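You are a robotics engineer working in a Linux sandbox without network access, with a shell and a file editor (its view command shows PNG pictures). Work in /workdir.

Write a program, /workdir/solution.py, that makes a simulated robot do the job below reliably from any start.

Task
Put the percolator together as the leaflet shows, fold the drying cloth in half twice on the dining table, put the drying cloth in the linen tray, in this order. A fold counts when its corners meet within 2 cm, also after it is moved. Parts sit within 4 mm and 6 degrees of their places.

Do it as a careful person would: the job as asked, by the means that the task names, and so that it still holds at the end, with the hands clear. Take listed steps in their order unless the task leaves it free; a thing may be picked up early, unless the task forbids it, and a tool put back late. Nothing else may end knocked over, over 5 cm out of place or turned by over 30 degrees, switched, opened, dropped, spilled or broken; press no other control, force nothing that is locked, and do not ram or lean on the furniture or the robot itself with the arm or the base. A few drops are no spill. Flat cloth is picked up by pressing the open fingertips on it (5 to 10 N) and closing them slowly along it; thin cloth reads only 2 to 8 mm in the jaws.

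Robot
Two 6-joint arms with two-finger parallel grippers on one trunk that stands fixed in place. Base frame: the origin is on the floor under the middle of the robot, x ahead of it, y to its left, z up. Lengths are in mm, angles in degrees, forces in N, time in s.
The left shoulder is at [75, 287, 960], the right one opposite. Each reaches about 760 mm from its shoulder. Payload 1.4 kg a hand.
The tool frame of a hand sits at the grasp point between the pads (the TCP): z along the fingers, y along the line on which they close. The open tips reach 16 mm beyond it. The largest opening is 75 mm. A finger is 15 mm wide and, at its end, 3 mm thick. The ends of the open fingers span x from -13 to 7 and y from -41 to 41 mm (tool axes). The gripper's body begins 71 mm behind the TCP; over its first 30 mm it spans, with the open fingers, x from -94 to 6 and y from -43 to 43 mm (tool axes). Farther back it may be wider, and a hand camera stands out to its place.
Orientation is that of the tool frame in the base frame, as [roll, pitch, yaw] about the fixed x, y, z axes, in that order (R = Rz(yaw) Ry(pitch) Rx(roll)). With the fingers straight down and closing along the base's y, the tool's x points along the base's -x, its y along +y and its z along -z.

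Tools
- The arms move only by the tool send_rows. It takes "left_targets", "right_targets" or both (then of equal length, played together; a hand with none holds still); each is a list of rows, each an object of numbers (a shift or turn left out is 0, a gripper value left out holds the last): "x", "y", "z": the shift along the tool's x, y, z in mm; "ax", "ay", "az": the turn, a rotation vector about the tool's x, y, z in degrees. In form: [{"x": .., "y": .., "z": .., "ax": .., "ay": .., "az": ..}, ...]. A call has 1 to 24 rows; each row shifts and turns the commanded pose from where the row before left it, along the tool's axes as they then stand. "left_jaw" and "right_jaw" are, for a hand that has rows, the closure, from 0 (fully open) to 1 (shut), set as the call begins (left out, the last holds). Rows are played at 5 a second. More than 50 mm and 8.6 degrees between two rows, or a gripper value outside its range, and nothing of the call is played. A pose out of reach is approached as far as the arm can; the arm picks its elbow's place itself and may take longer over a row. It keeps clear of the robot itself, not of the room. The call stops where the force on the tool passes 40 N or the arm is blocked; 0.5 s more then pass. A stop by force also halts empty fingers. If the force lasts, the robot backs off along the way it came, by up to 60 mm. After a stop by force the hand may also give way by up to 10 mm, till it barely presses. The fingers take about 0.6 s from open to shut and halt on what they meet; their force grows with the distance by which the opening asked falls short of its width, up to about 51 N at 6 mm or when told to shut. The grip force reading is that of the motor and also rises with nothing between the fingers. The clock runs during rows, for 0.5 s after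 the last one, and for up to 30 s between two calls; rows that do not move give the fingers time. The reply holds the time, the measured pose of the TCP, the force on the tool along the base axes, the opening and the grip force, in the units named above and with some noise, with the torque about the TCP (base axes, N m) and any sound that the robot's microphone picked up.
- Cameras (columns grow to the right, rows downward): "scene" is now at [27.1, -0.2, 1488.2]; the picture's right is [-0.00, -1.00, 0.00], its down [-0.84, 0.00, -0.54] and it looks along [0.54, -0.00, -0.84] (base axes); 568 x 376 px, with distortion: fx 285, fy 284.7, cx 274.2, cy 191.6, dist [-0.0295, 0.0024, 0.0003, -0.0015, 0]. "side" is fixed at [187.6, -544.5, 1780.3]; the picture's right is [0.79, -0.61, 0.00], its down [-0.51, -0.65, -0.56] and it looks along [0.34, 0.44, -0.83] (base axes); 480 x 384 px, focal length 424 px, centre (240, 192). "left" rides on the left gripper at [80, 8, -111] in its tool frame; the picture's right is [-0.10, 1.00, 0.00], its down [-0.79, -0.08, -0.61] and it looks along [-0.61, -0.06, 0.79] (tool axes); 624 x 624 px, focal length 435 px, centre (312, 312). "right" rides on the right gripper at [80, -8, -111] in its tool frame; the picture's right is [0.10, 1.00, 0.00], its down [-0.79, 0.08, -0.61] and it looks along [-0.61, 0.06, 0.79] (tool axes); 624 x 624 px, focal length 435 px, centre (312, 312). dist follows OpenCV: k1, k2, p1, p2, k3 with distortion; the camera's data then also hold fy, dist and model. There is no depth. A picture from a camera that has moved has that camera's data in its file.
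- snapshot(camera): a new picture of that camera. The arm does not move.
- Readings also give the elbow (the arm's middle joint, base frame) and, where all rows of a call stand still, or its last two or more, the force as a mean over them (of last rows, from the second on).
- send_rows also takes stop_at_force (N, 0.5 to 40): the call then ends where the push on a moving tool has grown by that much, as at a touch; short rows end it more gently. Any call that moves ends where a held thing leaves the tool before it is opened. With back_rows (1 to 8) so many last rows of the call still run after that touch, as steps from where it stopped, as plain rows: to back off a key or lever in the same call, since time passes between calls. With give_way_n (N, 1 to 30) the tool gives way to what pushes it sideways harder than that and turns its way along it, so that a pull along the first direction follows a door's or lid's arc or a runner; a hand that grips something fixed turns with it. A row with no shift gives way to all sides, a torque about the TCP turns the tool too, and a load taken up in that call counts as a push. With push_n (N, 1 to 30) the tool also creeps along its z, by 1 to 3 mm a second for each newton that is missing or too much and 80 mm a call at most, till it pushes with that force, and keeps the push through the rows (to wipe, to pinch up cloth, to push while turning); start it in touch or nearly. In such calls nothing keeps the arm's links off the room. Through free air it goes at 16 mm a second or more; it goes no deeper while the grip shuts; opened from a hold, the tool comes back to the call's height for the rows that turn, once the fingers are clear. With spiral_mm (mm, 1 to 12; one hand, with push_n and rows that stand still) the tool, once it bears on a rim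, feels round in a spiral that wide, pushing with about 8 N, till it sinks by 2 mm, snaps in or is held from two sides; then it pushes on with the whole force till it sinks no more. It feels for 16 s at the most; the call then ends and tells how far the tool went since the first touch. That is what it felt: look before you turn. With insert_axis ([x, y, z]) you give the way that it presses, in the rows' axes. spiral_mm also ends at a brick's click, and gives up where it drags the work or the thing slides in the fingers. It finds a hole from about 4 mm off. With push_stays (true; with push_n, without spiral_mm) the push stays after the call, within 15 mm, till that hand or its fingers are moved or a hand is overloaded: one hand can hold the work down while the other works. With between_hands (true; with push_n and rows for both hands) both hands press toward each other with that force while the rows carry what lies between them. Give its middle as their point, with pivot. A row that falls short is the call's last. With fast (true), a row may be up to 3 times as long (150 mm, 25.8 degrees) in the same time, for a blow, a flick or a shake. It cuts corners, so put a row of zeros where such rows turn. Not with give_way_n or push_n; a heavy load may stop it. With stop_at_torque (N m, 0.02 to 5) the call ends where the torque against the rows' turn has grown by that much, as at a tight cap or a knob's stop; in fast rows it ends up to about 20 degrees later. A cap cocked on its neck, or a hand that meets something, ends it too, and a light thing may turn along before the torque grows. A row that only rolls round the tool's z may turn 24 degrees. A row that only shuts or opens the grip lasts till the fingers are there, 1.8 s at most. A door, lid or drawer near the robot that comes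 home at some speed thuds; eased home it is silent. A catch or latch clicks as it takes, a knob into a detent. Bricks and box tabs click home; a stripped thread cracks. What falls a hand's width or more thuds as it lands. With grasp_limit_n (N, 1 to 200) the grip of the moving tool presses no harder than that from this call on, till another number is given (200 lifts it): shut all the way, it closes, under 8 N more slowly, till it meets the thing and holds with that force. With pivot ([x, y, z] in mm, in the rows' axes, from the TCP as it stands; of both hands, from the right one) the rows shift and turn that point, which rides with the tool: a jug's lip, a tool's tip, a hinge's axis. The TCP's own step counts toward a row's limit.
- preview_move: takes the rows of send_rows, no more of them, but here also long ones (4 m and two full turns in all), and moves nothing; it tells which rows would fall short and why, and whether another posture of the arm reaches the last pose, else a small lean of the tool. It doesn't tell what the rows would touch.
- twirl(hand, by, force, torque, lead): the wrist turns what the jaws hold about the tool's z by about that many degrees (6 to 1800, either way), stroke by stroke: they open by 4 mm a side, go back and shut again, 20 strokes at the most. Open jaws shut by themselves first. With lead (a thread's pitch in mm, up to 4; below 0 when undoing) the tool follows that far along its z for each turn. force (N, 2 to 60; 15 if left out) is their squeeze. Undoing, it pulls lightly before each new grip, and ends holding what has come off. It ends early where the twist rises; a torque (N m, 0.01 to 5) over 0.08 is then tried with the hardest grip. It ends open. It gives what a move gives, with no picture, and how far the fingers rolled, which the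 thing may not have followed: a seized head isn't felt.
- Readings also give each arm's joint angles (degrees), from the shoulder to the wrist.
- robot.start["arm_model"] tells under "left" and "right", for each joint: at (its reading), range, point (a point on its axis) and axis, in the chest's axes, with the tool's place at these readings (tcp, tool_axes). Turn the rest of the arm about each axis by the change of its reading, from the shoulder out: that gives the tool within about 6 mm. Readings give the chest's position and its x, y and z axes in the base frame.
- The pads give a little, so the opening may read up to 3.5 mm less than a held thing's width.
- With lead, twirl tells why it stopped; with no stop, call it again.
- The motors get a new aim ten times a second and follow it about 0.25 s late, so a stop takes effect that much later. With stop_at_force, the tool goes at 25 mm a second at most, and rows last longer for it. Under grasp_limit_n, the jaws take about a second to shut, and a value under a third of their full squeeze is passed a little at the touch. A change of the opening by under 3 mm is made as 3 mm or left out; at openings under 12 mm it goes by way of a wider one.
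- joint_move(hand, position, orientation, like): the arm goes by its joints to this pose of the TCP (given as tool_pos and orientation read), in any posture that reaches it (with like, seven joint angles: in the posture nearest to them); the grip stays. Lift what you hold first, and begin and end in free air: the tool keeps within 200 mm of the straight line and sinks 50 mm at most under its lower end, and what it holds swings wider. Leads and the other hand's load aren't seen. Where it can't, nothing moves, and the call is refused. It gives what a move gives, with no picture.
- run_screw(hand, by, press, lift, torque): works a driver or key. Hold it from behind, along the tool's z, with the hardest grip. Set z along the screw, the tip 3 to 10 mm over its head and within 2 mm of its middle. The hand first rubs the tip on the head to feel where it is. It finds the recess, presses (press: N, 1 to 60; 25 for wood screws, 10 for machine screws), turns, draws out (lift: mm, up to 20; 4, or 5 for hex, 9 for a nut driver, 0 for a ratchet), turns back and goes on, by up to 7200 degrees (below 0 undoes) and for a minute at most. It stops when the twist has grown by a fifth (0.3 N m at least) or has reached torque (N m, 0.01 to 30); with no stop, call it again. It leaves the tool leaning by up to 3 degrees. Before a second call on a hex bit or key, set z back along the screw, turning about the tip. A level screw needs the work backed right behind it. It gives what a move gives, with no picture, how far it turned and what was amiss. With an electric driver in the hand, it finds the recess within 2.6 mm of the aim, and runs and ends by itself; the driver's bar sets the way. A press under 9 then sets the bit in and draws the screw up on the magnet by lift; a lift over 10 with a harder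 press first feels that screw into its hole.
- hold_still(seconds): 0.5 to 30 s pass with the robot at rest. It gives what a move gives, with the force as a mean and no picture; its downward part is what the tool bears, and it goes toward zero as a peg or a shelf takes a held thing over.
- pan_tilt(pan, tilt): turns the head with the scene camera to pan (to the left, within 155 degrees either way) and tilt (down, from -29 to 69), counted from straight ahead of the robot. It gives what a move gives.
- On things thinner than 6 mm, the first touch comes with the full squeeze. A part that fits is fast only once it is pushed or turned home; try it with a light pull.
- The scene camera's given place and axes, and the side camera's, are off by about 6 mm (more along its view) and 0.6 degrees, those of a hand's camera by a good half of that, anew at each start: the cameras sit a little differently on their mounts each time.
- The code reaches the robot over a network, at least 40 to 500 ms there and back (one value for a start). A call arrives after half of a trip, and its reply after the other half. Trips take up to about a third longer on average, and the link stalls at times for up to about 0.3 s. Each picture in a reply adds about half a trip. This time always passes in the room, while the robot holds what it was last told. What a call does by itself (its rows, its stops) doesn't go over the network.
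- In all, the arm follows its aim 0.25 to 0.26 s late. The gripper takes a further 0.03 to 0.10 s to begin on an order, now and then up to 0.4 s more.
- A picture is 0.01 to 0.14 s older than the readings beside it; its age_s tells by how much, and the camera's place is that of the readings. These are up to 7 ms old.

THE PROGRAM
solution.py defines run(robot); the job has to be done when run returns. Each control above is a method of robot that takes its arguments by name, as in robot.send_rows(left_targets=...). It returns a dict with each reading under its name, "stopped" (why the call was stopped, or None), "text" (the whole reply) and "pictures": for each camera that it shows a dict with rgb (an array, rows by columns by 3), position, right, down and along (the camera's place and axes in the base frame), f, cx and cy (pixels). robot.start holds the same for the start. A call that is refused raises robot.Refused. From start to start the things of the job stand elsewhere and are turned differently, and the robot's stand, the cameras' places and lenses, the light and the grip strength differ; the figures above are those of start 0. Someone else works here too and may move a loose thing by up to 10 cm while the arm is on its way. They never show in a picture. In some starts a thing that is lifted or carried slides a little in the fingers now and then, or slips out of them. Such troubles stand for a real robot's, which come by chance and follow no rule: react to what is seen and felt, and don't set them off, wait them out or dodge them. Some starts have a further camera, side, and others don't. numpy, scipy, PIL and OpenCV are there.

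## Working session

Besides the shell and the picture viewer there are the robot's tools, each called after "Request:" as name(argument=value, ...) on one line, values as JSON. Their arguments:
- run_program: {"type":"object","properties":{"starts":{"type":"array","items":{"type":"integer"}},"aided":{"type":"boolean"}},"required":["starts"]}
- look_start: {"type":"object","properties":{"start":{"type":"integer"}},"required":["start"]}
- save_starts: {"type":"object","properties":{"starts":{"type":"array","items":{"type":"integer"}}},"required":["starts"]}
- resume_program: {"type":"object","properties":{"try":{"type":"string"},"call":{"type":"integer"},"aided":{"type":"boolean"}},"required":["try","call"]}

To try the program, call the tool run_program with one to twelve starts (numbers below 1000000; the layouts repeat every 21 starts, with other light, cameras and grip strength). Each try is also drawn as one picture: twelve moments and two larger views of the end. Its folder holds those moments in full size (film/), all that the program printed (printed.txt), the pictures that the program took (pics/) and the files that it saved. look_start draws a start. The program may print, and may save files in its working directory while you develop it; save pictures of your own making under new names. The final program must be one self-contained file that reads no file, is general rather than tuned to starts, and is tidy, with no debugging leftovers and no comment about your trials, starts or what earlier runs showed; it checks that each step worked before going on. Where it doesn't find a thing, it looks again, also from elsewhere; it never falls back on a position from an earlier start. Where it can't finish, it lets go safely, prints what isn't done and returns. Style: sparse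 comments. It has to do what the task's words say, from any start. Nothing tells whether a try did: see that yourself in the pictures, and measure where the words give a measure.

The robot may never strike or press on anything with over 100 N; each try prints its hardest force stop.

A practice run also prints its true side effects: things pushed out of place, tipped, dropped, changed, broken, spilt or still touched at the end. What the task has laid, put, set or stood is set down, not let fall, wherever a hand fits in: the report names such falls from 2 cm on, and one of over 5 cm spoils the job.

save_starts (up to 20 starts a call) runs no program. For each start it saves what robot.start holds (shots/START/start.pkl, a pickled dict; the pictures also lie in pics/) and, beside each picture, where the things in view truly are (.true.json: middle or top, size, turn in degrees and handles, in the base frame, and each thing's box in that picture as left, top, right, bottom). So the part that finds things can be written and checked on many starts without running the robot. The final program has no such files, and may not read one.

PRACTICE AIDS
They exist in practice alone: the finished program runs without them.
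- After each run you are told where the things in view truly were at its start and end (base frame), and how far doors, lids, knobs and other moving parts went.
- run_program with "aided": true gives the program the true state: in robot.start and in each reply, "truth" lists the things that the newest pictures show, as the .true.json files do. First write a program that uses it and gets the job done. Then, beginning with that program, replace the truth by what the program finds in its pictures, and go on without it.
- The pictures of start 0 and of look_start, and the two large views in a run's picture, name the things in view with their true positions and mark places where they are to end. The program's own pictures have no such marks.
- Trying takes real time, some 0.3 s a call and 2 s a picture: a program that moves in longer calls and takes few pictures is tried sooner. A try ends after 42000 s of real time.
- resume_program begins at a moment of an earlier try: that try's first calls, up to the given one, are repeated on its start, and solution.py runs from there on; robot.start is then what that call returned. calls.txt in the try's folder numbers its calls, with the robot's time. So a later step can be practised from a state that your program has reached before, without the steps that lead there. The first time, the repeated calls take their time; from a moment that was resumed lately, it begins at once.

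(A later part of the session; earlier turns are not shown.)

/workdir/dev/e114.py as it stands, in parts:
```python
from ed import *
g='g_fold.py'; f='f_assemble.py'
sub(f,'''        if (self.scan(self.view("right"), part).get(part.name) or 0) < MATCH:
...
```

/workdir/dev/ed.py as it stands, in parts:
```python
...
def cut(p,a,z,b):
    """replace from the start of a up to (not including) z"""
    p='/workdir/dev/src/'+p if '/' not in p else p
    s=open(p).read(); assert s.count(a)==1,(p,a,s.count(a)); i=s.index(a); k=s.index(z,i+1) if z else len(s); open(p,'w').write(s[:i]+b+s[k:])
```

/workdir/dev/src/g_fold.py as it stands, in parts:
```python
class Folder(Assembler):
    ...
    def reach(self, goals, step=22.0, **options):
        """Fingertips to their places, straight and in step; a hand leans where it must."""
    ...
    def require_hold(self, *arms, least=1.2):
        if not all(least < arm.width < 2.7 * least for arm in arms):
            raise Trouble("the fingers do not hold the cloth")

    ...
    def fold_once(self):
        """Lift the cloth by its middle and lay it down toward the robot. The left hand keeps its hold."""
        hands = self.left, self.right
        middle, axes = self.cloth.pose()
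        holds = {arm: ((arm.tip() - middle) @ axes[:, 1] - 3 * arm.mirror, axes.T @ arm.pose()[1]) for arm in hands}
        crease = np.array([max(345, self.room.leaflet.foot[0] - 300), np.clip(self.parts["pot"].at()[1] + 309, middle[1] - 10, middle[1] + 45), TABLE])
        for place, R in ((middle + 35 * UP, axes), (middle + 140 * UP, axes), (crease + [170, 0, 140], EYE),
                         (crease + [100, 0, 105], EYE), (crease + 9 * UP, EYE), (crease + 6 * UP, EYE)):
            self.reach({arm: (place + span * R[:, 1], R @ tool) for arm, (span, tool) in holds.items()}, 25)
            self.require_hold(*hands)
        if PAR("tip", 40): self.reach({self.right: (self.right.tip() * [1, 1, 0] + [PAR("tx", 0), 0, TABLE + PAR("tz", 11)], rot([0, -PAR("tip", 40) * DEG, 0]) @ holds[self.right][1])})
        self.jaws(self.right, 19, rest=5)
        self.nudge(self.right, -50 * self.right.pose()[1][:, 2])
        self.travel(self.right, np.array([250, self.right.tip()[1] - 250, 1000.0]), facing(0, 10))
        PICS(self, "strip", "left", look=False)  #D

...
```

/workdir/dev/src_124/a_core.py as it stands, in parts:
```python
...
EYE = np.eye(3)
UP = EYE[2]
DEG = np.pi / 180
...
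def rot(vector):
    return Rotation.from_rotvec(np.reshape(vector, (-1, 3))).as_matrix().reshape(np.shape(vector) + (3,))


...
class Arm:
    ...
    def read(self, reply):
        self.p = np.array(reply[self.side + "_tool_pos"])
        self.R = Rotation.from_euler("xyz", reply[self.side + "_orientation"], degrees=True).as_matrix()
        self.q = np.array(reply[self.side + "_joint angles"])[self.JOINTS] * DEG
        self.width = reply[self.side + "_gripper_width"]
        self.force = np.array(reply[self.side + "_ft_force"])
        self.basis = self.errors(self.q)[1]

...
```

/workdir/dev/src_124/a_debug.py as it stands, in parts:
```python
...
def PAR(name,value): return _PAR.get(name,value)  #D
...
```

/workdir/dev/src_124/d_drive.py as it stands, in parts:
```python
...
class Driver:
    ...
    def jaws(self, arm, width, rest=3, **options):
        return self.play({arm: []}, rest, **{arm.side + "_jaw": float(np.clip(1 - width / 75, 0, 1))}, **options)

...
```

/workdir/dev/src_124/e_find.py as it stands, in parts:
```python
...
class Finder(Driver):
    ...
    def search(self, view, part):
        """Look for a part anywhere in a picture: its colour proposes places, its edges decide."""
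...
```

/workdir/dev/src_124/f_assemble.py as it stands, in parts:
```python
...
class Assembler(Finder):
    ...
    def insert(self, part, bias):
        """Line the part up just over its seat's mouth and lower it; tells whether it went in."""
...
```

View /workdir/pics/m.png

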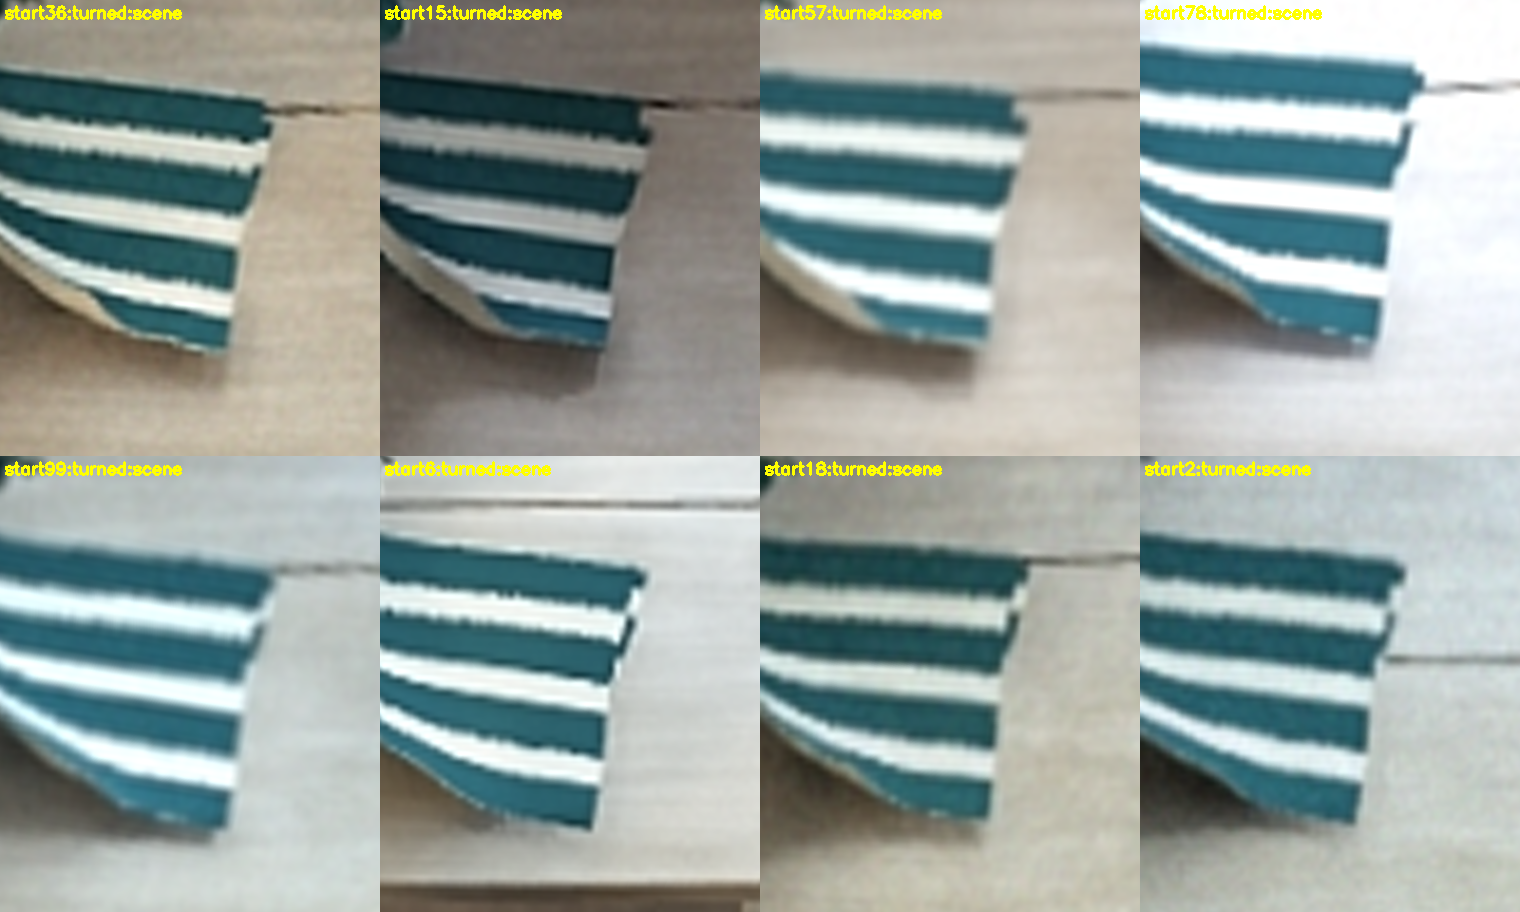

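```bash
cd /workdir && cat > dev/q28.py <<'EOF'
import sys,glob,re
for pat in sys.argv[1:]:
  for d in sorted(glob.glob(f'/workdir/runs/{pat}_*')):
    L=open(d+'/log.txt').read().split('\n')
    ks=[i for i,l in enumerate(L) if l.startswith('flanks')]
    if not ks: continue
    k=ks[-1]
    ts=[l for l in L[k:k+9] if l.startswith('   t') and ' l ' in l and ' r ' in l]
    st=[l for l in L[k:] if l.startswith('CORNERS') and ' strip ' in l]
    tu=[l for l in L[k:] if l.startswith('CORNERS') and ' turned ' in l]
    pr=[l for l in L[:k] if l.startswith('pressed')][-1]
    pn=[l for l in L[:k] if l.startswith('pinch right')][-1]
    if not st or len(ts)<6: continue
    f=lambda l: l.split(' r ')[1]
    s=int(d.split('start')[1])
    print(d[-12:],s%21,pn[12:24],L[k][7:40],'|',f(ts[4]),'|',re.search(r'rel \[(\[.*?\])',st[0]).group(1),re.search(r'rel \[(\[.*?\])',tu[0]).group(1) if tu else '')
EOF
python3 dev/q28.py 126 125 124
```

```text
/126_start13 13 156.0 0.0 -1 [120.46 115.54 119.14 116.86] -9. | [ 350.2 -209.9  773.5] [ 5.   3.1 -1.3] [-0.4  1.3  0.6] 2.1 | [-5, -6, -2] [-6, -6, -2]
/126_start15 15 156.0 0.0 -5 [121.11 113.89 119.5  116.5 ] -0. | [ 348.4 -200.1  779.4] [3.1 0.3 4.6] [0.6 1.1 2.3] 2.2 | [-15, -7, 0] [-16, -5, 0]
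/126_start18 18 156.0 0.0 0. [120.92 114.08 117.96 116.04] 0.1 | [ 347.8 -176.5  773.2] [ 2.7  1.6 -1.8] [0.9 0.1 0.7] 2.1 | [-5, -6, -2] [-5, -6, -2]
s/126_start2 2 156.0 0.0 0. [121.15 115.85 119.18 116.82] -0. | [ 346.9 -115.   773.5] [ 1.9  2.5 -1.5] [-0.7 -0.2  1.1] 2.1 | [-3, -6, -3] [-3, -5, -2]
/126_start27 6 156.0 0.0 -1 [120.48 115.52 118.95 117.05] 0.1 | [381.  -78.1 777.1] [5.8 2.4 2. ] [-0.8 -0.8  0.2] 1.9 | [-3, -7, -2] [-4, -6, -2]
/126_start36 15 156.0 0.0 -5 [120.94 114.06 118.71 116.29] -5. | [ 346.7 -202.6  778.4] [ 1.5 -0.1  3.6] [0.1 1.1 3.4] 2.4 | [-10, -5, 0] [-11, -4, -1]
/126_start39 18 156.0 0.0 0. [119.84 114.16 119.09 116.91] -0. | [ 347.  -175.4  775.1] [1.8 2.4 0.1] [-0.6 -1.1  1.9] 2.1 | [-5, -6, -2] [-5, -5, -2]
/126_start57 15 156.0 0.0 -5 [120.69 114.31 118.59 116.41] 0.3 | [ 350.6 -201.1  780.9] [5.3 2.9 6.1] [0.5 0.6 5. ] 2.2 | [-14, -8, 0] [-14, -6, 0]
s/126_start6 6 156.0 0.0 -1 [121.08 114.92 119.97 117.03] 0.2 | [366.2 -79.1 773.4] [ 3.1  4.3 -1.7] [-0.7  0.3  0.9] 1.8 | [-1, -6, -2] [-2, -6, -2]
/126_start78 15 148.0 0.0 0. [120.93 114.07 119.21 114.79] -0. | [ 359.3 -196.   773.8] [ 2.2  2.2 -1.1] [1.2 0.6 0.4] 2.0 | [-5, -6, -2] [-5, -6, -2]
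s/126_start9 9 148.0 0.0 -1 [121.32 114.68 119.68 114.32] 0.2 | [346.3 -67.  774.2] [ 1.2  0.6 -0.5] [ 0.2 -0.2  0.4] 2.2 | [-2, -5, -2] [-3, -5, -2]
/126_start99 15 148.0 0.0 0. [120.61 114.39 119.49 115.51] -0. | [ 346.5 -196.9  773.6] [ 1.3  1.  -1.3] [0.6 1.1 0.5] 2.2 | [-4, -5, -2] [-4, -5, -2]
125_start170 2 156.0 0.0 0. [120.96 114.04 118.77 116.23] 0.1 | [ 348.2 -115.8  775.3] [3.1 2.8 0.3] [1.  1.1 0.5] 2.0 | [-6, -6, -2] [-6, -6, -2]
125_start171 3 156.0 0.0 -5 [122.23 115.77 118.83 116.17] 0.1 | [349.9 -58.  774.8] [ 4.8  1.  -0.1] [0.9 1.6 0.9] 2.1 | [-5, -8, -2] [-6, -7, -2]
125_start172 4 156.0 0.0 0. [120.06 113.94 119.26 116.74] -0. | [ 347.3 -129.5  776.5] [2.2 2.2 1.5] [1.1 0.  1.2] 2.2 | [-6, -7, -2] [-6, -7, -2]
125_start173 5 156.0 0.0 0. [121.26 115.74 120.58 116.42] -0. | [348.2 -66.4 773.8] [ 3.1  1.4 -1.4] [0.  0.7 1.1] 2.0 | [-4, -7, -2] [-6, -6, -2]
125_start174 6 156.0 0.0 -1 [120.64 114.36 120.64 116.36] -0. | [366.  -78.6 781.9] [5.7 1.9 6.9] [-0.3  0.   1. ] 2.0 | [-14, -15, 0] [-14, -12, 0]
125_start176 8 156.0 0.0 -5 [121.1  115.9  120.02 116.98] 0.1 | [ 371.1 -137.6  771.2] [ 1.9  1.2 -3.8] [0.1 0.4 1.1] 2.0 | [-7, -7, -2] [-7, -6, -2]
125_start177 9 156.0 0.0 -1 [120.59 115.41 118.75 116.25] 0.2 | [346.9 -73.2 772.3] [ 1.7  1.5 -2.6] [0.9 1.  0.4] 2.1 | [-5, -6, -1] [-5, -6, -1]
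125_start178 10 156.0 0.0 -1 [121.35 114.65 118.25 115.75] 0.2 | [346.3  -9.6 777.6] [1.3 3.2 3. ] [ 0.2  0.4 -0.2] 2.1 | [-3, -6, -2] [-3, -7, -2]
125_start179 11 148.0 0.0 0. [120.42 115.58 120.55 116.45] -0. | [ 345.3 -156.7  773.6] [ 0.2  3.4 -1.5] [0.7 0.6 1. ] 2.2 | [-5, -7, -2] [-6, -7, -2]
125_start181 13 156.0 0.0 -1 [120.78 116.22 119.05 116.95] -10 | [ 346.9 -211.8  773.4] [ 1.8  3.  -1.3] [ 0.7  0.2 -0.2] 2.0 | [-6, -7, -2] [-7, -7, -2]
125_start183 15 156.0 0.0 -5 [121.11 113.89 118.54 116.46] -5. | [ 350.  -204.4  779.9] [ 4.9 -0.2  5.1] [0.4 0.1 3.6] 2.2 | [-19, -8, 0] [-19, -7, 0]
124_start158 11 148.0 0.0 0. [121.68 114.32 120.14 116.86] -4. | [ 348.9 -157.   772.6] [ 3.8  3.4 -2.4] [0.4 0.6 0.9] 2.1 | [-6, -6, -2] [-6, -6, -2]
124_start159 12 156.0 0.0 -5 [121.27 115.73 117.43 115.57] -0. | [347.4  -4.4 776.4] [ 2.3 -0.8  1.5] [ 0.6  0.1 -0.1] 2.2 | [0, -4, -2] [0, -5, -2]
124_start160 13 148.0 0.0 -5 [120.51 114.49 120.7  116.3 ] -10 | [ 347.6 -206.3  774.5] [ 2.5  3.  -0.4] [0.9 0.2 0.1] 2.1 | [-5, -7, -2] [-7, -7, -2]
124_start161 14 156.0 0.0 -1 [121.33 115.67 118.84 116.16] -0. | [ 348.2 -116.1  773.6] [ 3.1  1.8 -1.1] [0.3 0.3 1.1] 2.0 | [-7, -7, -2] [-8, -6, -2]
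124_start162 15 156.0 0.0 -5 [120.37 115.63 119.   117.  ] 0.2 | [ 346.3 -207.9  775.4] [ 1.  -2.2  0.5] [0.9 2.  3.5] 2.3 | [-12, -8, 0] [-14, -6, 0]
124_start163 16 148.0 0.0 -5 [121.05 113.95 119.9  116.1 ] 0.3 | [ 372.9 -136.3  775.4] [3.9 2.3 0.4] [ 1.1  0.3 -0.3] 2.1 | [-4, -5, -2] [-5, -4, -2]
124_start164 17 148.0 0.0 -5 [120.45 114.55 118.99 114.01] 0.0 | [387.6 -84.1 773.9] [ 0.4  2.3 -0.8] [ 0.  -0.8  0.5] 1.9 | [-3, -7, -2] [-3, -6, -2]
124_start165 18 156.0 0.0 0. [120.16 113.84 118.72 116.28] -0. | [ 348.6 -177.4  777.9] [3.5 2.7 2.8] [ 2.   2.7 -0.2] 2.2 | [-10, -7, -1] [-11, -5, -1]
124_start166 19 156.0 0.0 0. [120.73 116.27 119.56 116.44] -4. | [ 399.8 -190.7  774.5] [ 3.6  1.7 -0.5] [1.  1.1 1.1] 1.9 | [-4, -7, -2] [-4, -7, -2]
124_start167 20 156.0 0.0 0. [120.48 115.52 118.34 115.66] -0. | [ 378.3 -176.6  772.2] [-0.   1.2 -2.8] [0.4 0.  0.7] 2.1 | [-6, -7, -2] [-6, -6, -2]
124_start168 0 156.0 0.0 0. [121.19 114.81 118.78 116.22] 0.0 | [ 386.2 -100.1  771.7] [ 2.   2.6 -3.2] [ 1.6  1.1 -0.1] 2.1 | [-3, -7, -3] [-3, -6, -3]
124_start169 1 156.0 0.0 0. [120.46 115.54 117.89 116.11] -0. | [ 400.5 -102.3  774.7] [ 1.4  2.  -0.1] [0.  2.  0.4] 2.0 | [-4, -6, -2] [-4, -6, -2]
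```

```bash
cd /workdir && python3 - <<'EOF'
import sys; sys.path.insert(0,'dev')
from ed import *
cut('g_fold.py','        for place, R in ((middle + 35 * UP, axes), (middle + 140','        self.jaws(self.right, 19, rest=5)',
'''        D, T = PAR("drag", 0), PAR("tip", 0)
        for place, R, roll in ((middle + 35 * UP, axes, 0), (middle + 140 * UP, axes, 0), (crease + [170, 0, 140], EYE, 0),
                               (crease + [100 + D, 0, 105], EYE, T / 2), *([(crease + [D, 0, 16], EYE, T)] if D else []), (crease + 9 * UP, EYE, T), (crease + 6 * UP, EYE, T)):
            self.reach({arm: (place + span * R[:, 1], rot([0, -roll * DEG * (arm is self.right), 0]) @ R @ tool) for arm, (span, tool) in holds.items()}, 25)
            self.require_hold(*hands)
''')
EOF
cat par.sh; cd dev && python3 build.py && cd .. && ./par.sh "{'all':dict(fake=1,stop=1),'*':[dict(tip=30)]}"; cat queue.json | cut -c1-300
```

```text
#!/bin/bash
rm -rf /workdir/dev/taken; mkdir /workdir/dev/taken; python3 -c "
import json,sys; json.dump(eval(sys.argv[1]),open('/workdir/dev/queue.json','w'))" "$1"
2257 linescat: queue.json: No such file or directory
```

Request:
run_program(starts=[15,36,57,162,183,141,174,165], aided=true)

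```text
start 15: the program ran to its end; ended at 103 s after 62 calls; force stops 0; side effects: none; picture: runs/127_start15/film.png
truly, at the start (base frame, mm): coffee pot middle [435.0, -353.0, 807.0], turned 12.0 degrees; pump stem middle [692.0, -374.0, 815.0], turned 28.0 degrees; copper spring middle [301.0, -282.0, 760.0], turned 6.0 degrees; coffee filter cup middle [345.0, -510.0, 770.0], turned -155.0 degrees; spreader plate middle [282.0, -351.0, 757.0], turned 24.0 degrees; coffee pot lid middle [573.0, -501.0, 773.0], turned 179.0 degrees; amber knob middle [295.0, -421.0, 765.0], turned -81.0 degrees; drying cloth middle [457.0, -56.0, 751.0], its own corners [[312.0, -263.0, 751.0], [593.0, -261.0, 751.0], [596.0, 142.0, 751.0], [314.0, 140.0, 751.0]], 100% lying open; dining table top [521.0, -70.0, 750.0], turned -90.0 degrees; linen tray top [491.0, 305.0, 757.0], turned -108.0 degrees; linen tray middle [491.0, 305.0, 765.0], turned -108.0 degrees
truly, at the end (base frame, mm): coffee pot middle [435.0, -353.0, 807.0], turned 12.0 degrees; pump stem middle [692.0, -374.0, 815.0], turned 28.0 degrees; copper spring middle [301.0, -282.0, 760.0], turned 6.0 degrees; coffee filter cup middle [345.0, -510.0, 770.0], turned -155.0 degrees; spreader plate middle [282.0, -351.0, 757.0], turned 24.0 degrees; coffee pot lid middle [573.0, -501.0, 773.0], turned 179.0 degrees; amber knob middle [295.0, -421.0, 765.0], turned -81.0 degrees; drying cloth middle [401.0, -39.0, 753.0], its own corners [[457.0, -248.0, 751.0], [466.0, -242.0, 752.0], [472.0, 158.0, 753.0], [468.0, 152.0, 751.0]], 53% lying open; dining table top [521.0, -70.0, 750.0], turned -90.0 degrees; linen tray top [491.0, 305.0, 757.0], turned -108.0 degrees
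Stopped: stop. Not done: fold the cloth twice; put the cloth in the tray.

start 36: the program ran to its end; ended at 99 s after 59 calls; force stops 0; side effects: none; picture: runs/127_start36/film.png
truly, at the start (base frame, mm): coffee pot middle [435.0, -353.0, 807.0], turned 12.0 degrees; pump stem middle [692.0, -374.0, 815.0], turned 28.0 degrees; copper spring middle [301.0, -282.0, 760.0], turned 6.0 degrees; coffee filter cup middle [345.0, -510.0, 770.0], turned -155.0 degrees; spreader plate middle [282.0, -351.0, 757.0], turned 24.0 degrees; coffee pot lid middle [573.0, -501.0, 773.0], turned 179.0 degrees; amber knob middle [295.0, -421.0, 765.0], turned -81.0 degrees; drying cloth middle [457.0, -56.0, 751.0], its own corners [[312.0, -263.0, 751.0], [593.0, -261.0, 751.0], [596.0, 142.0, 751.0], [314.0, 140.0, 751.0]], 100% lying open; dining table top [521.0, -70.0, 750.0], turned -90.0 degrees; linen tray top [491.0, 305.0, 757.0], turned -108.0 degrees; linen tray middle [491.0, 305.0, 765.0], turned -108.0 degrees
truly, at the end (base frame, mm): coffee pot middle [435.0, -353.0, 807.0], turned 12.0 degrees; pump stem middle [692.0, -374.0, 815.0], turned 28.0 degrees; copper spring middle [301.0, -282.0, 760.0], turned 6.0 degrees; coffee filter cup middle [345.0, -510.0, 770.0], turned -155.0 degrees; spreader plate middle [282.0, -351.0, 757.0], turned 24.0 degrees; coffee pot lid middle [573.0, -501.0, 773.0], turned 179.0 degrees; amber knob middle [295.0, -421.0, 765.0], turned -81.0 degrees; drying cloth middle [406.0, -36.0, 753.0], its own corners [[463.0, -245.0, 751.0], [468.0, -240.0, 753.0], [477.0, 161.0, 753.0], [473.0, 156.0, 751.0]], 52% lying open; dining table top [521.0, -70.0, 750.0], turned -90.0 degrees; linen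 tray top [491.0, 305.0, 757.0], turned -108.0 degrees
Stopped: stop. Not done: fold the cloth twice; put the cloth in the tray.

start 57: the program ran to its end; ended at 105 s after 63 calls; force stops 0; side effects: none; picture: runs/127_start57/film.png
truly, at the start (base frame, mm): coffee pot middle [435.0, -353.0, 807.0], turned 12.0 degrees; pump stem middle [692.0, -374.0, 815.0], turned 28.0 degrees; copper spring middle [301.0, -282.0, 760.0], turned 6.0 degrees; coffee filter cup middle [345.0, -510.0, 770.0], turned -155.0 degrees; spreader plate middle [282.0, -351.0, 757.0], turned 24.0 degrees; coffee pot lid middle [573.0, -501.0, 773.0], turned 179.0 degrees; amber knob middle [295.0, -421.0, 765.0], turned -81.0 degrees; drying cloth middle [457.0, -56.0, 751.0], its own corners [[312.0, -263.0, 751.0], [593.0, -261.0, 751.0], [596.0, 142.0, 751.0], [314.0, 140.0, 751.0]], 100% lying open; dining table top [521.0, -70.0, 750.0], turned -90.0 degrees; linen tray top [491.0, 305.0, 757.0], turned -108.0 degrees; linen tray middle [491.0, 305.0, 765.0], turned -108.0 degrees
truly, at the end (base frame, mm): coffee pot middle [435.0, -353.0, 807.0], turned 12.0 degrees; pump stem middle [692.0, -374.0, 815.0], turned 28.0 degrees; copper spring middle [301.0, -282.0, 760.0], turned 6.0 degrees; coffee filter cup middle [345.0, -510.0, 770.0], turned -155.0 degrees; spreader plate middle [282.0, -351.0, 757.0], turned 24.0 degrees; coffee pot lid middle [573.0, -501.0, 773.0], turned 179.0 degrees; amber knob middle [295.0, -421.0, 765.0], turned -81.0 degrees; drying cloth middle [400.0, -39.0, 753.0], its own corners [[462.0, -247.0, 751.0], [467.0, -241.0, 753.0], [469.0, 158.0, 753.0], [463.0, 153.0, 751.0]], 54% lying open; dining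 table top [521.0, -70.0, 750.0], turned -90.0 degrees; linen tray top [491.0, 305.0, 757.0], turned -108.0 degrees
Stopped: stop. Not done: fold the cloth twice; put the cloth in the tray.

start 162: the program ran to its end; ended at 105 s after 61 calls; force stops 0; side effects: none; picture: runs/127_start162/film.png
truly, at the start (base frame, mm): coffee pot middle [435.0, -353.0, 807.0], turned 12.0 degrees; pump stem middle [692.0, -374.0, 815.0], turned 28.0 degrees; copper spring middle [301.0, -282.0, 760.0], turned 6.0 degrees; coffee filter cup middle [345.0, -510.0, 770.0], turned -155.0 degrees; spreader plate middle [282.0, -351.0, 757.0], turned 24.0 degrees; coffee pot lid middle [573.0, -501.0, 773.0], turned 179.0 degrees; amber knob middle [295.0, -421.0, 765.0], turned -81.0 degrees; drying cloth middle [457.0, -56.0, 751.0], its own corners [[312.0, -263.0, 751.0], [593.0, -261.0, 751.0], [596.0, 142.0, 751.0], [314.0, 140.0, 751.0]], 100% lying open; dining table top [521.0, -70.0, 750.0], turned -90.0 degrees; linen tray top [491.0, 305.0, 757.0], turned -108.0 degrees; linen tray middle [491.0, 305.0, 765.0], turned -108.0 degrees
truly, at the end (base frame, mm): coffee pot middle [435.0, -353.0, 807.0], turned 12.0 degrees; pump stem middle [692.0, -374.0, 815.0], turned 28.0 degrees; copper spring middle [301.0, -282.0, 760.0], turned 6.0 degrees; coffee filter cup middle [345.0, -510.0, 770.0], turned -155.0 degrees; spreader plate middle [282.0, -351.0, 757.0], turned 24.0 degrees; coffee pot lid middle [573.0, -501.0, 773.0], turned 179.0 degrees; amber knob middle [295.0, -421.0, 765.0], turned -81.0 degrees; drying cloth middle [403.0, -40.0, 753.0], its own corners [[462.0, -249.0, 751.0], [468.0, -243.0, 753.0], [471.0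, 157.0, 753.0], [467.0, 153.0, 751.0]], 53% lying open; dining table top [521.0, -70.0, 750.0], turned -90.0 degrees; linen tray top [491.0, 305.0, 757.0], turned -108.0 degrees
Stopped: stop. Not done: fold the cloth twice; put the cloth in the tray.

start 183: the program ran to its end; ended at 103 s after 60 calls; force stops 0; side effects: none; picture: runs/127_start183/film.png
truly, at the start (base frame, mm): coffee pot middle [435.0, -353.0, 807.0], turned 12.0 degrees; pump stem middle [692.0, -374.0, 815.0], turned 28.0 degrees; copper spring middle [301.0, -282.0, 760.0], turned 6.0 degrees; coffee filter cup middle [345.0, -510.0, 770.0], turned -155.0 degrees; spreader plate middle [282.0, -351.0, 757.0], turned 24.0 degrees; coffee pot lid middle [573.0, -501.0, 773.0], turned 179.0 degrees; amber knob middle [295.0, -421.0, 765.0], turned -81.0 degrees; drying cloth middle [457.0, -56.0, 751.0], its own corners [[312.0, -263.0, 751.0], [593.0, -261.0, 751.0], [596.0, 142.0, 751.0], [314.0, 140.0, 751.0]], 100% lying open; dining table top [521.0, -70.0, 750.0], turned -90.0 degrees; linen tray top [491.0, 305.0, 757.0], turned -108.0 degrees; linen tray middle [491.0, 305.0, 765.0], turned -108.0 degrees
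truly, at the end (base frame, mm): coffee pot middle [435.0, -353.0, 807.0], turned 12.0 degrees; pump stem middle [692.0, -374.0, 815.0], turned 28.0 degrees; copper spring middle [301.0, -282.0, 760.0], turned 6.0 degrees; coffee filter cup middle [345.0, -510.0, 770.0], turned -155.0 degrees; spreader plate middle [282.0, -351.0, 757.0], turned 24.0 degrees; coffee pot lid middle [573.0, -501.0, 773.0], turned 179.0 degrees; amber knob middle [295.0, -421.0, 765.0], turned -81.0 degrees; drying cloth middle [404.0, -38.0, 753.0], its own corners [[459.0, -248.0, 751.0], [466.0, -242.0, 752.0], [474.0, 159.0, 753.0], [472.0, 153.0, 751.0]], 52% lying open; dining table top [521.0, -70.0, 750.0], turned -90.0 degrees; linen tray top [491.0, 305.0, 757.0], turned -108.0 degrees
Stopped: stop. Not done: fold the cloth twice; put the cloth in the tray.

start 141: the program ran to its end; ended at 106 s after 62 calls; force stops 0; side effects: none; picture: runs/127_start141/film.png
truly, at the start (base frame, mm): coffee pot middle [435.0, -353.0, 807.0], turned 12.0 degrees; pump stem middle [692.0, -374.0, 815.0], turned 28.0 degrees; copper spring middle [301.0, -282.0, 760.0], turned 6.0 degrees; coffee filter cup middle [345.0, -510.0, 770.0], turned -155.0 degrees; spreader plate middle [282.0, -351.0, 757.0], turned 24.0 degrees; coffee pot lid middle [573.0, -501.0, 773.0], turned 179.0 degrees; amber knob middle [295.0, -421.0, 765.0], turned -81.0 degrees; drying cloth middle [457.0, -56.0, 751.0], its own corners [[312.0, -263.0, 751.0], [593.0, -261.0, 751.0], [596.0, 142.0, 751.0], [314.0, 140.0, 751.0]], 100% lying open; dining table top [521.0, -70.0, 750.0], turned -90.0 degrees; linen tray top [491.0, 305.0, 757.0], turned -108.0 degrees; linen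 tray middle [491.0, 305.0, 765.0], turned -108.0 degrees
truly, at the end (base frame, mm): coffee pot middle [435.0, -353.0, 807.0], turned 12.0 degrees; pump stem middle [692.0, -374.0, 815.0], turned 28.0 degrees; copper spring middle [301.0, -282.0, 760.0], turned 6.0 degrees; coffee filter cup middle [345.0, -510.0, 770.0], turned -155.0 degrees; spreader plate middle [282.0, -351.0, 757.0], turned 24.0 degrees; coffee pot lid middle [573.0, -501.0, 773.0], turned 179.0 degrees; amber knob middle [295.0, -421.0, 765.0], turned -81.0 degrees; drying cloth middle [402.0, -40.0, 753.0], its own corners [[459.0, -249.0, 751.0], [469.0, -243.0, 752.0], [471.0, 157.0, 753.0], [467.0, 153.0, 751.0]], 53% lying open; dining table top [521.0, -70.0, 750.0], turned -90.0 degrees; linen tray top [491.0, 305.0, 757.0], turned -108.0 degrees
Stopped: stop. Not done: fold the cloth twice; put the cloth in the tray.

start 174: the program ran to its end; ended at 100 s after 59 calls; force stops 0; side effects: none; picture: runs/127_start174/film.png
truly, at the start (base frame, mm): coffee pot middle [487.0, -236.0, 807.0], turned 3.0 degrees; pump stem middle [512.0, -406.0, 815.0], turned 93.0 degrees; copper spring middle [496.0, -329.0, 760.0], turned 169.0 degrees; coffee filter cup middle [375.0, -390.0, 770.0], turned 106.0 degrees; spreader plate middle [342.0, -212.0, 757.0], turned 168.0 degrees; coffee pot lid middle [645.0, -381.0, 773.0], turned 155.0 degrees; amber knob middle [322.0, -305.0, 765.0], turned 36.0 degrees; drying cloth middle [475.0, 41.0, 751.0], its own corners [[326.0, -164.0, 751.0], [608.0, -166.0, 751.0], [617.0, 237.0, 751.0], [335.0, 239.0, 751.0]], 100% lying open; dining table top [571.0, 30.0, 750.0], turned -90.0 degrees; linen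 tray top [556.0, 380.0, 757.0], turned -96.0 degrees
truly, at the end (base frame, mm): coffee pot middle [487.0, -236.0, 807.0], turned 3.0 degrees; pump stem middle [512.0, -406.0, 815.0], turned 93.0 degrees; copper spring middle [496.0, -329.0, 760.0], turned 169.0 degrees; coffee filter cup middle [375.0, -390.0, 770.0], turned 106.0 degrees; spreader plate middle [342.0, -212.0, 757.0], turned 168.0 degrees; coffee pot lid middle [645.0, -381.0, 773.0], turned 155.0 degrees; amber knob middle [322.0, -305.0, 765.0], turned 36.0 degrees; drying cloth middle [431.0, 78.0, 752.0], its own corners [[495.0, -130.0, 751.0], [496.0, -124.0, 754.0], [499.0, 275.0, 753.0], [495.0, 272.0, 751.0]], 53% lying open; dining table top [571.0, 30.0, 750.0], turned -90.0 degrees; linen tray top [556.0, 380.0, 757.0], turned -96.0 degrees
Stopped: stop. Not done: fold the cloth twice; put the cloth in the tray.

start 165: the program ran to its end; ended at 97 s after 60 calls; force stops 0; side effects: none; picture: runs/127_start165/film.png
truly, at the start (base frame, mm): coffee pot middle [437.0, -325.0, 807.0], turned 0.0 degrees; pump stem middle [499.0, -453.0, 815.0], turned -41.0 degrees; copper spring middle [386.0, -228.0, 760.0], turned 151.0 degrees; coffee filter cup middle [295.0, -472.0, 770.0], turned 66.0 degrees; spreader plate middle [260.0, -292.0, 757.0], turned 141.0 degrees; coffee pot lid middle [645.0, -385.0, 773.0], turned 121.0 degrees; amber knob middle [284.0, -394.0, 765.0], turned 105.0 degrees; drying cloth middle [454.0, -6.0, 751.0], its own corners [[299.0, -206.0, 751.0], [580.0, -217.0, 751.0], [602.0, 185.0, 751.0], [320.0, 196.0, 751.0]], 100% lying open; dining table top [521.0, -20.0, 750.0], turned -90.0 degrees; linen tray top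 [509.0, 374.0, 757.0], turned -81.0 degrees
truly, at the end (base frame, mm): coffee pot middle [437.0, -325.0, 807.0], turned 0.0 degrees; pump stem middle [499.0, -453.0, 815.0], turned -41.0 degrees; copper spring middle [386.0, -228.0, 760.0], turned 151.0 degrees; coffee filter cup middle [295.0, -472.0, 770.0], turned 66.0 degrees; spreader plate middle [260.0, -292.0, 757.0], turned 141.0 degrees; coffee pot lid middle [645.0, -385.0, 773.0], turned 121.0 degrees; amber knob middle [284.0, -394.0, 765.0], turned 105.0 degrees; drying cloth middle [402.0, -11.0, 752.0], its own corners [[466.0, -219.0, 751.0], [469.0, -213.0, 753.0], [469.0, 187.0, 753.0], [467.0, 181.0, 751.0]], 53% lying open; dining table top [521.0, -20.0, 750.0], turned -90.0 degrees; linen tray top [509.0, 374.0, 757.0], turned -81.0 degrees; linen tray middle [509.0, 374.0, 765.0], turned -81.0 degrees
Stopped: stop. Not done: fold the cloth twice; put the cloth in the tray.
```

```bash
cd /workdir && python3 dev/q28.py 127; ./par.sh "{'all':dict(fake=1,stop=1),'*':[dict(tip=30,drag=25)]}"
```

```text
127_start141 15 156.0 0.0 -5 [121.18 113.82 118.83 116.17] -5. | [ 339.6 -201.7  774.2] [2.2 2.  1.3] [ 0.6 -0.5  1.2] 2.1 | [-10, -6, -1] 
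/127_start15 15 156.0 0.0 -5 [121.11 113.89 119.03 116.97] 0.0 | [ 338.4 -199.2  773.7] [1.2 1.9 0.9] [0.4 0.8 0.1] 2.2 | [-9, -6, -1] 
127_start162 15 156.0 0.0 -5 [121.21 113.79 118.76 116.24] 0.0 | [ 338.4 -200.4  772.5] [ 1.3  2.5 -0.3] [0.3 0.3 0.6] 2.1 | [-6, -6, -2] 
127_start165 18 156.0 0.0 0. [120.65 114.35 119.72 116.28] -0. | [ 339.1 -173.7  773.8] [1.9 3.6 0.9] [-0.3  0.5  0.4] 2.2 | [-3, -6, -2] 
127_start174 6 156.0 0.0 -1 [120.92 114.08 119.59 116.41] -0. | [366.1 -79.7 773.3] [1.8 3.1 0.5] [0.7 0.5 0.6] 2.0 | [-1, -6, -3] 
127_start183 15 156.0 0.0 -5 [121.03 113.97 119.03 116.97] -5. | [ 338.9 -199.4  773.5] [1.8 3.1 0.7] [0.3 1.  0.2] 2.2 | [-7, -6, -1] 
/127_start36 15 156.0 0.0 -5 [120.58 114.42 118.89 116.11] -5. | [ 336.5 -196.6  774.4] [-0.7  5.   1.5] [-0.2  0.   0.5] 2.0 | [-5, -5, -2] 
/127_start57 15 156.0 0.0 -5 [120.35 113.65 118.74 116.26] -0. | [ 337.7 -201.5  773.8] [0.5 1.6 0.9] [ 0.7  2.  -0.5] 2.2 | [-5, -6, -2] 
```

Request:
run_program(starts=[15,36,57,183,141,174], aided=true)

```text
start 15: the program ran to its end; ended at 107 s after 62 calls; force stops 0; side effects: none; picture: runs/128_start15/film.png
truly, at the start (base frame, mm): coffee pot middle [435.0, -353.0, 807.0], turned 12.0 degrees; pump stem middle [692.0, -374.0, 815.0], turned 28.0 degrees; copper spring middle [301.0, -282.0, 760.0], turned 6.0 degrees; coffee filter cup middle [345.0, -510.0, 770.0], turned -155.0 degrees; spreader plate middle [282.0, -351.0, 757.0], turned 24.0 degrees; coffee pot lid middle [573.0, -501.0, 773.0], turned 179.0 degrees; amber knob middle [295.0, -421.0, 765.0], turned -81.0 degrees; drying cloth middle [457.0, -56.0, 751.0], its own corners [[312.0, -263.0, 751.0], [593.0, -261.0, 751.0], [596.0, 142.0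, 751.0], [314.0, 140.0, 751.0]], 100% lying open; dining table top [521.0, -70.0, 750.0], turned -90.0 degrees; linen tray top [491.0, 305.0, 757.0], turned -108.0 degrees; linen tray middle [491.0, 305.0, 765.0], turned -108.0 degrees
truly, at the end (base frame, mm): coffee pot middle [435.0, -353.0, 807.0], turned 12.0 degrees; pump stem middle [692.0, -374.0, 815.0], turned 28.0 degrees; copper spring middle [301.0, -282.0, 760.0], turned 6.0 degrees; coffee filter cup middle [345.0, -510.0, 770.0], turned -155.0 degrees; spreader plate middle [282.0, -351.0, 757.0], turned 24.0 degrees; coffee pot lid middle [573.0, -501.0, 773.0], turned 179.0 degrees; amber knob middle [295.0, -421.0, 765.0], turned -81.0 degrees; drying cloth middle [403.0, -39.0, 752.0], its own corners [[463.0, -248.0, 751.0], [466.0, -243.0, 753.0], [473.0, 157.0, 753.0], [469.0, 153.0, 751.0]], 52% lying open; dining table top [521.0, -70.0, 750.0], turned -90.0 degrees; linen tray top [491.0, 305.0, 757.0], turned -108.0 degrees
Stopped: stop. Not done: fold the cloth twice; put the cloth in the tray.

start 36: the program ran to its end; ended at 107 s after 59 calls; force stops 0; side effects: none; picture: runs/128_start36/film.png
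truly, at the start (base frame, mm): coffee pot middle [435.0, -353.0, 807.0], turned 12.0 degrees; pump stem middle [692.0, -374.0, 815.0], turned 28.0 degrees; copper spring middle [301.0, -282.0, 760.0], turned 6.0 degrees; coffee filter cup middle [345.0, -510.0, 770.0], turned -155.0 degrees; spreader plate middle [282.0, -351.0, 757.0], turned 24.0 degrees; coffee pot lid middle [573.0, -501.0, 773.0], turned 179.0 degrees; amber knob middle [295.0, -421.0, 765.0], turned -81.0 degrees; drying cloth middle [457.0, -56.0, 751.0], its own corners [[312.0, -263.0, 751.0], [593.0, -261.0, 751.0], [596.0, 142.0, 751.0], [314.0, 140.0, 751.0]], 100% lying open; dining table top [521.0, -70.0, 750.0], turned -90.0 degrees; linen tray top [491.0, 305.0, 757.0], turned -108.0 degrees; linen tray middle [491.0, 305.0, 765.0], turned -108.0 degrees
truly, at the end (base frame, mm): coffee pot middle [435.0, -353.0, 807.0], turned 12.0 degrees; pump stem middle [692.0, -374.0, 815.0], turned 28.0 degrees; copper spring middle [301.0, -282.0, 760.0], turned 6.0 degrees; coffee filter cup middle [345.0, -510.0, 770.0], turned -155.0 degrees; spreader plate middle [282.0, -351.0, 757.0], turned 24.0 degrees; coffee pot lid middle [573.0, -501.0, 773.0], turned 179.0 degrees; amber knob middle [295.0, -421.0, 765.0], turned -81.0 degrees; drying cloth middle [407.0, -38.0, 753.0], its own corners [[463.0, -247.0, 751.0], [469.0, -242.0, 753.0], [478.0, 159.0, 753.0], [475.0, 154.0, 751.0]], 53% lying open; dining table top [521.0, -70.0, 750.0], turned -90.0 degrees; linen tray top [491.0, 305.0, 757.0], turned -108.0 degrees; linen tray middle [491.0, 305.0, 765.0], turned -108.0 degrees
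Stopped: stop. Not done: fold the cloth twice; put the cloth in the tray.

start 57: the program ran to its end; ended at 107 s after 62 calls; force stops 0; side effects: none; picture: runs/128_start57/film.png
truly, at the start (base frame, mm): coffee pot middle [435.0, -353.0, 807.0], turned 12.0 degrees; pump stem middle [692.0, -374.0, 815.0], turned 28.0 degrees; copper spring middle [301.0, -282.0, 760.0], turned 6.0 degrees; coffee filter cup middle [345.0, -510.0, 770.0], turned -155.0 degrees; spreader plate middle [282.0, -351.0, 757.0], turned 24.0 degrees; coffee pot lid middle [573.0, -501.0, 773.0], turned 179.0 degrees; amber knob middle [295.0, -421.0, 765.0], turned -81.0 degrees; drying cloth middle [457.0, -56.0, 751.0], its own corners [[312.0, -263.0, 751.0], [593.0, -261.0, 751.0], [596.0, 142.0, 751.0], [314.0, 140.0, 751.0]], 100% lying open; dining table top [521.0, -70.0, 750.0], turned -90.0 degrees; linen tray top [491.0, 305.0, 757.0], turned -108.0 degrees; linen tray middle [491.0, 305.0, 765.0], turned -108.0 degrees
truly, at the end (base frame, mm): coffee pot middle [435.0, -353.0, 807.0], turned 12.0 degrees; pump stem middle [692.0, -374.0, 815.0], turned 28.0 degrees; copper spring middle [301.0, -282.0, 760.0], turned 6.0 degrees; coffee filter cup middle [345.0, -510.0, 770.0], turned -155.0 degrees; spreader plate middle [282.0, -351.0, 757.0], turned 24.0 degrees; coffee pot lid middle [573.0, -501.0, 773.0], turned 179.0 degrees; amber knob middle [295.0, -421.0, 765.0], turned -81.0 degrees; drying cloth middle [403.0, -41.0, 753.0], its own corners [[461.0, -250.0, 751.0], [468.0, -243.0, 753.0], [472.0, 155.0, 753.0], [468.0, 151.0, 751.0]], 53% lying open; dining table top [521.0, -70.0, 750.0], turned -90.0 degrees;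 linen tray top [491.0, 305.0, 757.0], turned -108.0 degrees
Stopped: stop. Not done: fold the cloth twice; put the cloth in the tray.

start 183: the program ran to its end; ended at 102 s after 59 calls; force stops 0; side effects: none; picture: runs/128_start183/film.png
truly, at the start (base frame, mm): coffee pot middle [435.0, -353.0, 807.0], turned 12.0 degrees; pump stem middle [692.0, -374.0, 815.0], turned 28.0 degrees; copper spring middle [301.0, -282.0, 760.0], turned 6.0 degrees; coffee filter cup middle [345.0, -510.0, 770.0], turned -155.0 degrees; spreader plate middle [282.0, -351.0, 757.0], turned 24.0 degrees; coffee pot lid middle [573.0, -501.0, 773.0], turned 179.0 degrees; amber knob middle [295.0, -421.0, 765.0], turned -81.0 degrees; drying cloth middle [457.0, -56.0, 751.0], its own corners [[312.0, -263.0, 751.0], [593.0, -261.0, 751.0], [596.0, 142.0, 751.0], [314.0, 140.0, 751.0]], 100% lying open; dining table top [521.0, -70.0, 750.0], turned -90.0 degrees; linen tray top [491.0, 305.0, 757.0], turned -108.0 degrees; linen tray middle [491.0, 305.0, 765.0], turned -108.0 degrees
truly, at the end (base frame, mm): coffee pot middle [435.0, -353.0, 807.0], turned 12.0 degrees; pump stem middle [692.0, -374.0, 815.0], turned 28.0 degrees; copper spring middle [301.0, -282.0, 760.0], turned 6.0 degrees; coffee filter cup middle [345.0, -510.0, 770.0], turned -155.0 degrees; spreader plate middle [282.0, -351.0, 757.0], turned 24.0 degrees; coffee pot lid middle [573.0, -501.0, 773.0], turned 179.0 degrees; amber knob middle [295.0, -421.0, 765.0], turned -81.0 degrees; drying cloth middle [406.0, -40.0, 753.0], its own corners [[461.0, -249.0, 751.0], [468.0, -244.0, 753.0], [477.0, 156.0, 753.0], [474.0, 153.0, 751.0]], 53% lying open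; dining table top [521.0, -70.0, 750.0], turned -90.0 degrees; linen tray top [491.0, 305.0, 757.0], turned -108.0 degrees
Stopped: stop. Not done: fold the cloth twice; put the cloth in the tray.

start 141: the program ran to its end; ended at 113 s after 63 calls; force stops 0; side effects: none; picture: runs/128_start141/film.png
truly, at the start (base frame, mm): coffee pot middle [435.0, -353.0, 807.0], turned 12.0 degrees; pump stem middle [692.0, -374.0, 815.0], turned 28.0 degrees; copper spring middle [301.0, -282.0, 760.0], turned 6.0 degrees; coffee filter cup middle [345.0, -510.0, 770.0], turned -155.0 degrees; spreader plate middle [282.0, -351.0, 757.0], turned 24.0 degrees; coffee pot lid middle [573.0, -501.0, 773.0], turned 179.0 degrees; amber knob middle [295.0, -421.0, 765.0], turned -81.0 degrees; drying cloth middle [457.0, -56.0, 751.0], its own corners [[312.0, -263.0, 751.0], [593.0, -261.0, 751.0], [596.0, 142.0, 751.0], [314.0, 140.0, 751.0]], 100% lying open; dining table top [521.0, -70.0, 750.0], turned -90.0 degrees; linen tray top [491.0, 305.0, 757.0], turned -108.0 degrees; linen tray middle [491.0, 305.0, 765.0], turned -108.0 degrees
truly, at the end (base frame, mm): coffee pot middle [435.0, -353.0, 807.0], turned 12.0 degrees; pump stem middle [692.0, -374.0, 815.0], turned 28.0 degrees; copper spring middle [301.0, -282.0, 760.0], turned 6.0 degrees; coffee filter cup middle [345.0, -510.0, 770.0], turned -155.0 degrees; spreader plate middle [282.0, -351.0, 757.0], turned 24.0 degrees; coffee pot lid middle [573.0, -501.0, 773.0], turned 179.0 degrees; amber knob middle [295.0, -421.0, 765.0], turned -81.0 degrees; drying cloth middle [403.0, -39.0, 753.0], its own corners [[460.0, -248.0, 751.0], [468.0, -241.0, 753.0],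 [473.0, 158.0, 753.0], [469.0, 153.0, 751.0]], 52% lying open; dining table top [521.0, -70.0, 750.0], turned -90.0 degrees; linen tray top [491.0, 305.0, 757.0], turned -108.0 degrees
Stopped: stop. Not done: fold the cloth twice; put the cloth in the tray.

start 174: the program ran to its end; ended at 102 s after 61 calls; force stops 0; side effects: none; picture: runs/128_start174/film.png
truly, at the start (base frame, mm): coffee pot middle [487.0, -236.0, 807.0], turned 3.0 degrees; pump stem middle [512.0, -406.0, 815.0], turned 93.0 degrees; copper spring middle [496.0, -329.0, 760.0], turned 169.0 degrees; coffee filter cup middle [375.0, -390.0, 770.0], turned 106.0 degrees; spreader plate middle [342.0, -212.0, 757.0], turned 168.0 degrees; coffee pot lid middle [645.0, -381.0, 773.0], turned 155.0 degrees; amber knob middle [322.0, -305.0, 765.0], turned 36.0 degrees; drying cloth middle [475.0, 41.0, 751.0], its own corners [[326.0, -164.0, 751.0], [608.0, -166.0, 751.0], [617.0, 237.0, 751.0], [335.0, 239.0, 751.0]], 100% lying open; dining table top [571.0, 30.0, 750.0], turned -90.0 degrees; linen tray top [556.0, 380.0, 757.0], turned -96.0 degrees
truly, at the end (base frame, mm): coffee pot middle [487.0, -236.0, 807.0], turned 3.0 degrees; pump stem middle [512.0, -406.0, 815.0], turned 93.0 degrees; copper spring middle [496.0, -329.0, 760.0], turned 169.0 degrees; coffee filter cup middle [375.0, -390.0, 770.0], turned 106.0 degrees; spreader plate middle [342.0, -212.0, 757.0], turned 168.0 degrees; coffee pot lid middle [645.0, -381.0, 773.0], turned 155.0 degrees; amber knob middle [322.0, -305.0, 765.0], turned 36.0 degrees; drying cloth middle [432.0, 78.0, 752.0], its own corners [[493.0, -132.0, 751.0], [496.0, -124.0, 753.0], [501.0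, 275.0, 753.0], [498.0, 271.0, 751.0]], 53% lying open; dining table top [571.0, 30.0, 750.0], turned -90.0 degrees; linen tray top [556.0, 380.0, 757.0], turned -96.0 degrees
Stopped: stop. Not done: fold the cloth twice; put the cloth in the tray.
```

```bash
cd /workdir && python3 dev/q28.py 128; grep -h SHORT runs/127_*/log.txt runs/128_*/log.txt | cut -c1-200
```

```text
128_start141 15 156.0 0.0 -5 [120.73 114.27 119.12 116.88] -0. | [ 363.4 -198.9  780.2] [1.2 1.6 0.3] [ 0.4 -0.5 -1.1] 2.1 | [-8, -7, -2] 
/128_start15 15 156.0 0.0 -5 [121.07 113.93 119.26 116.74] -0. | [ 363.  -197.8  780.8] [0.8 3.1 1. ] [0.5 0.7 0.2] 2.2 | [-3, -5, -2] 
128_start174 6 156.0 0.0 -1 [120.96 114.04 119.46 116.54] 0.1 | [390.4 -80.4 776.2] [ 1.1  3.1 -3.7] [ 0.6  1.2 -0.7] 2.0 | [-3, -8, -2] 
128_start183 15 156.0 0.0 -5 [120.16 113.84 117.92 116.08] -5. | [ 363.6 -200.1  782.5] [1.5 3.6 2.7] [ 0.9 -0.1 -0.2] 2.2 | [-7, -5, -2] 
/128_start36 15 156.0 0.0 -5 [120.47 113.53 118.56 116.44] -4. | [ 364.9 -198.1  782.3] [2.8 3.9 2.5] [ 0.6 -0.2  0.2] 2.0 | [-6, -5, -2] 
/128_start57 15 156.0 0.0 -5 [120.77 114.23 118.5  116.5 ] 0.2 | [ 363.3 -200.4  782.1] [1.  2.6 2.2] [ 1.1 -0.4  0.2] 2.2 | [-7, -7, -2] 
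```

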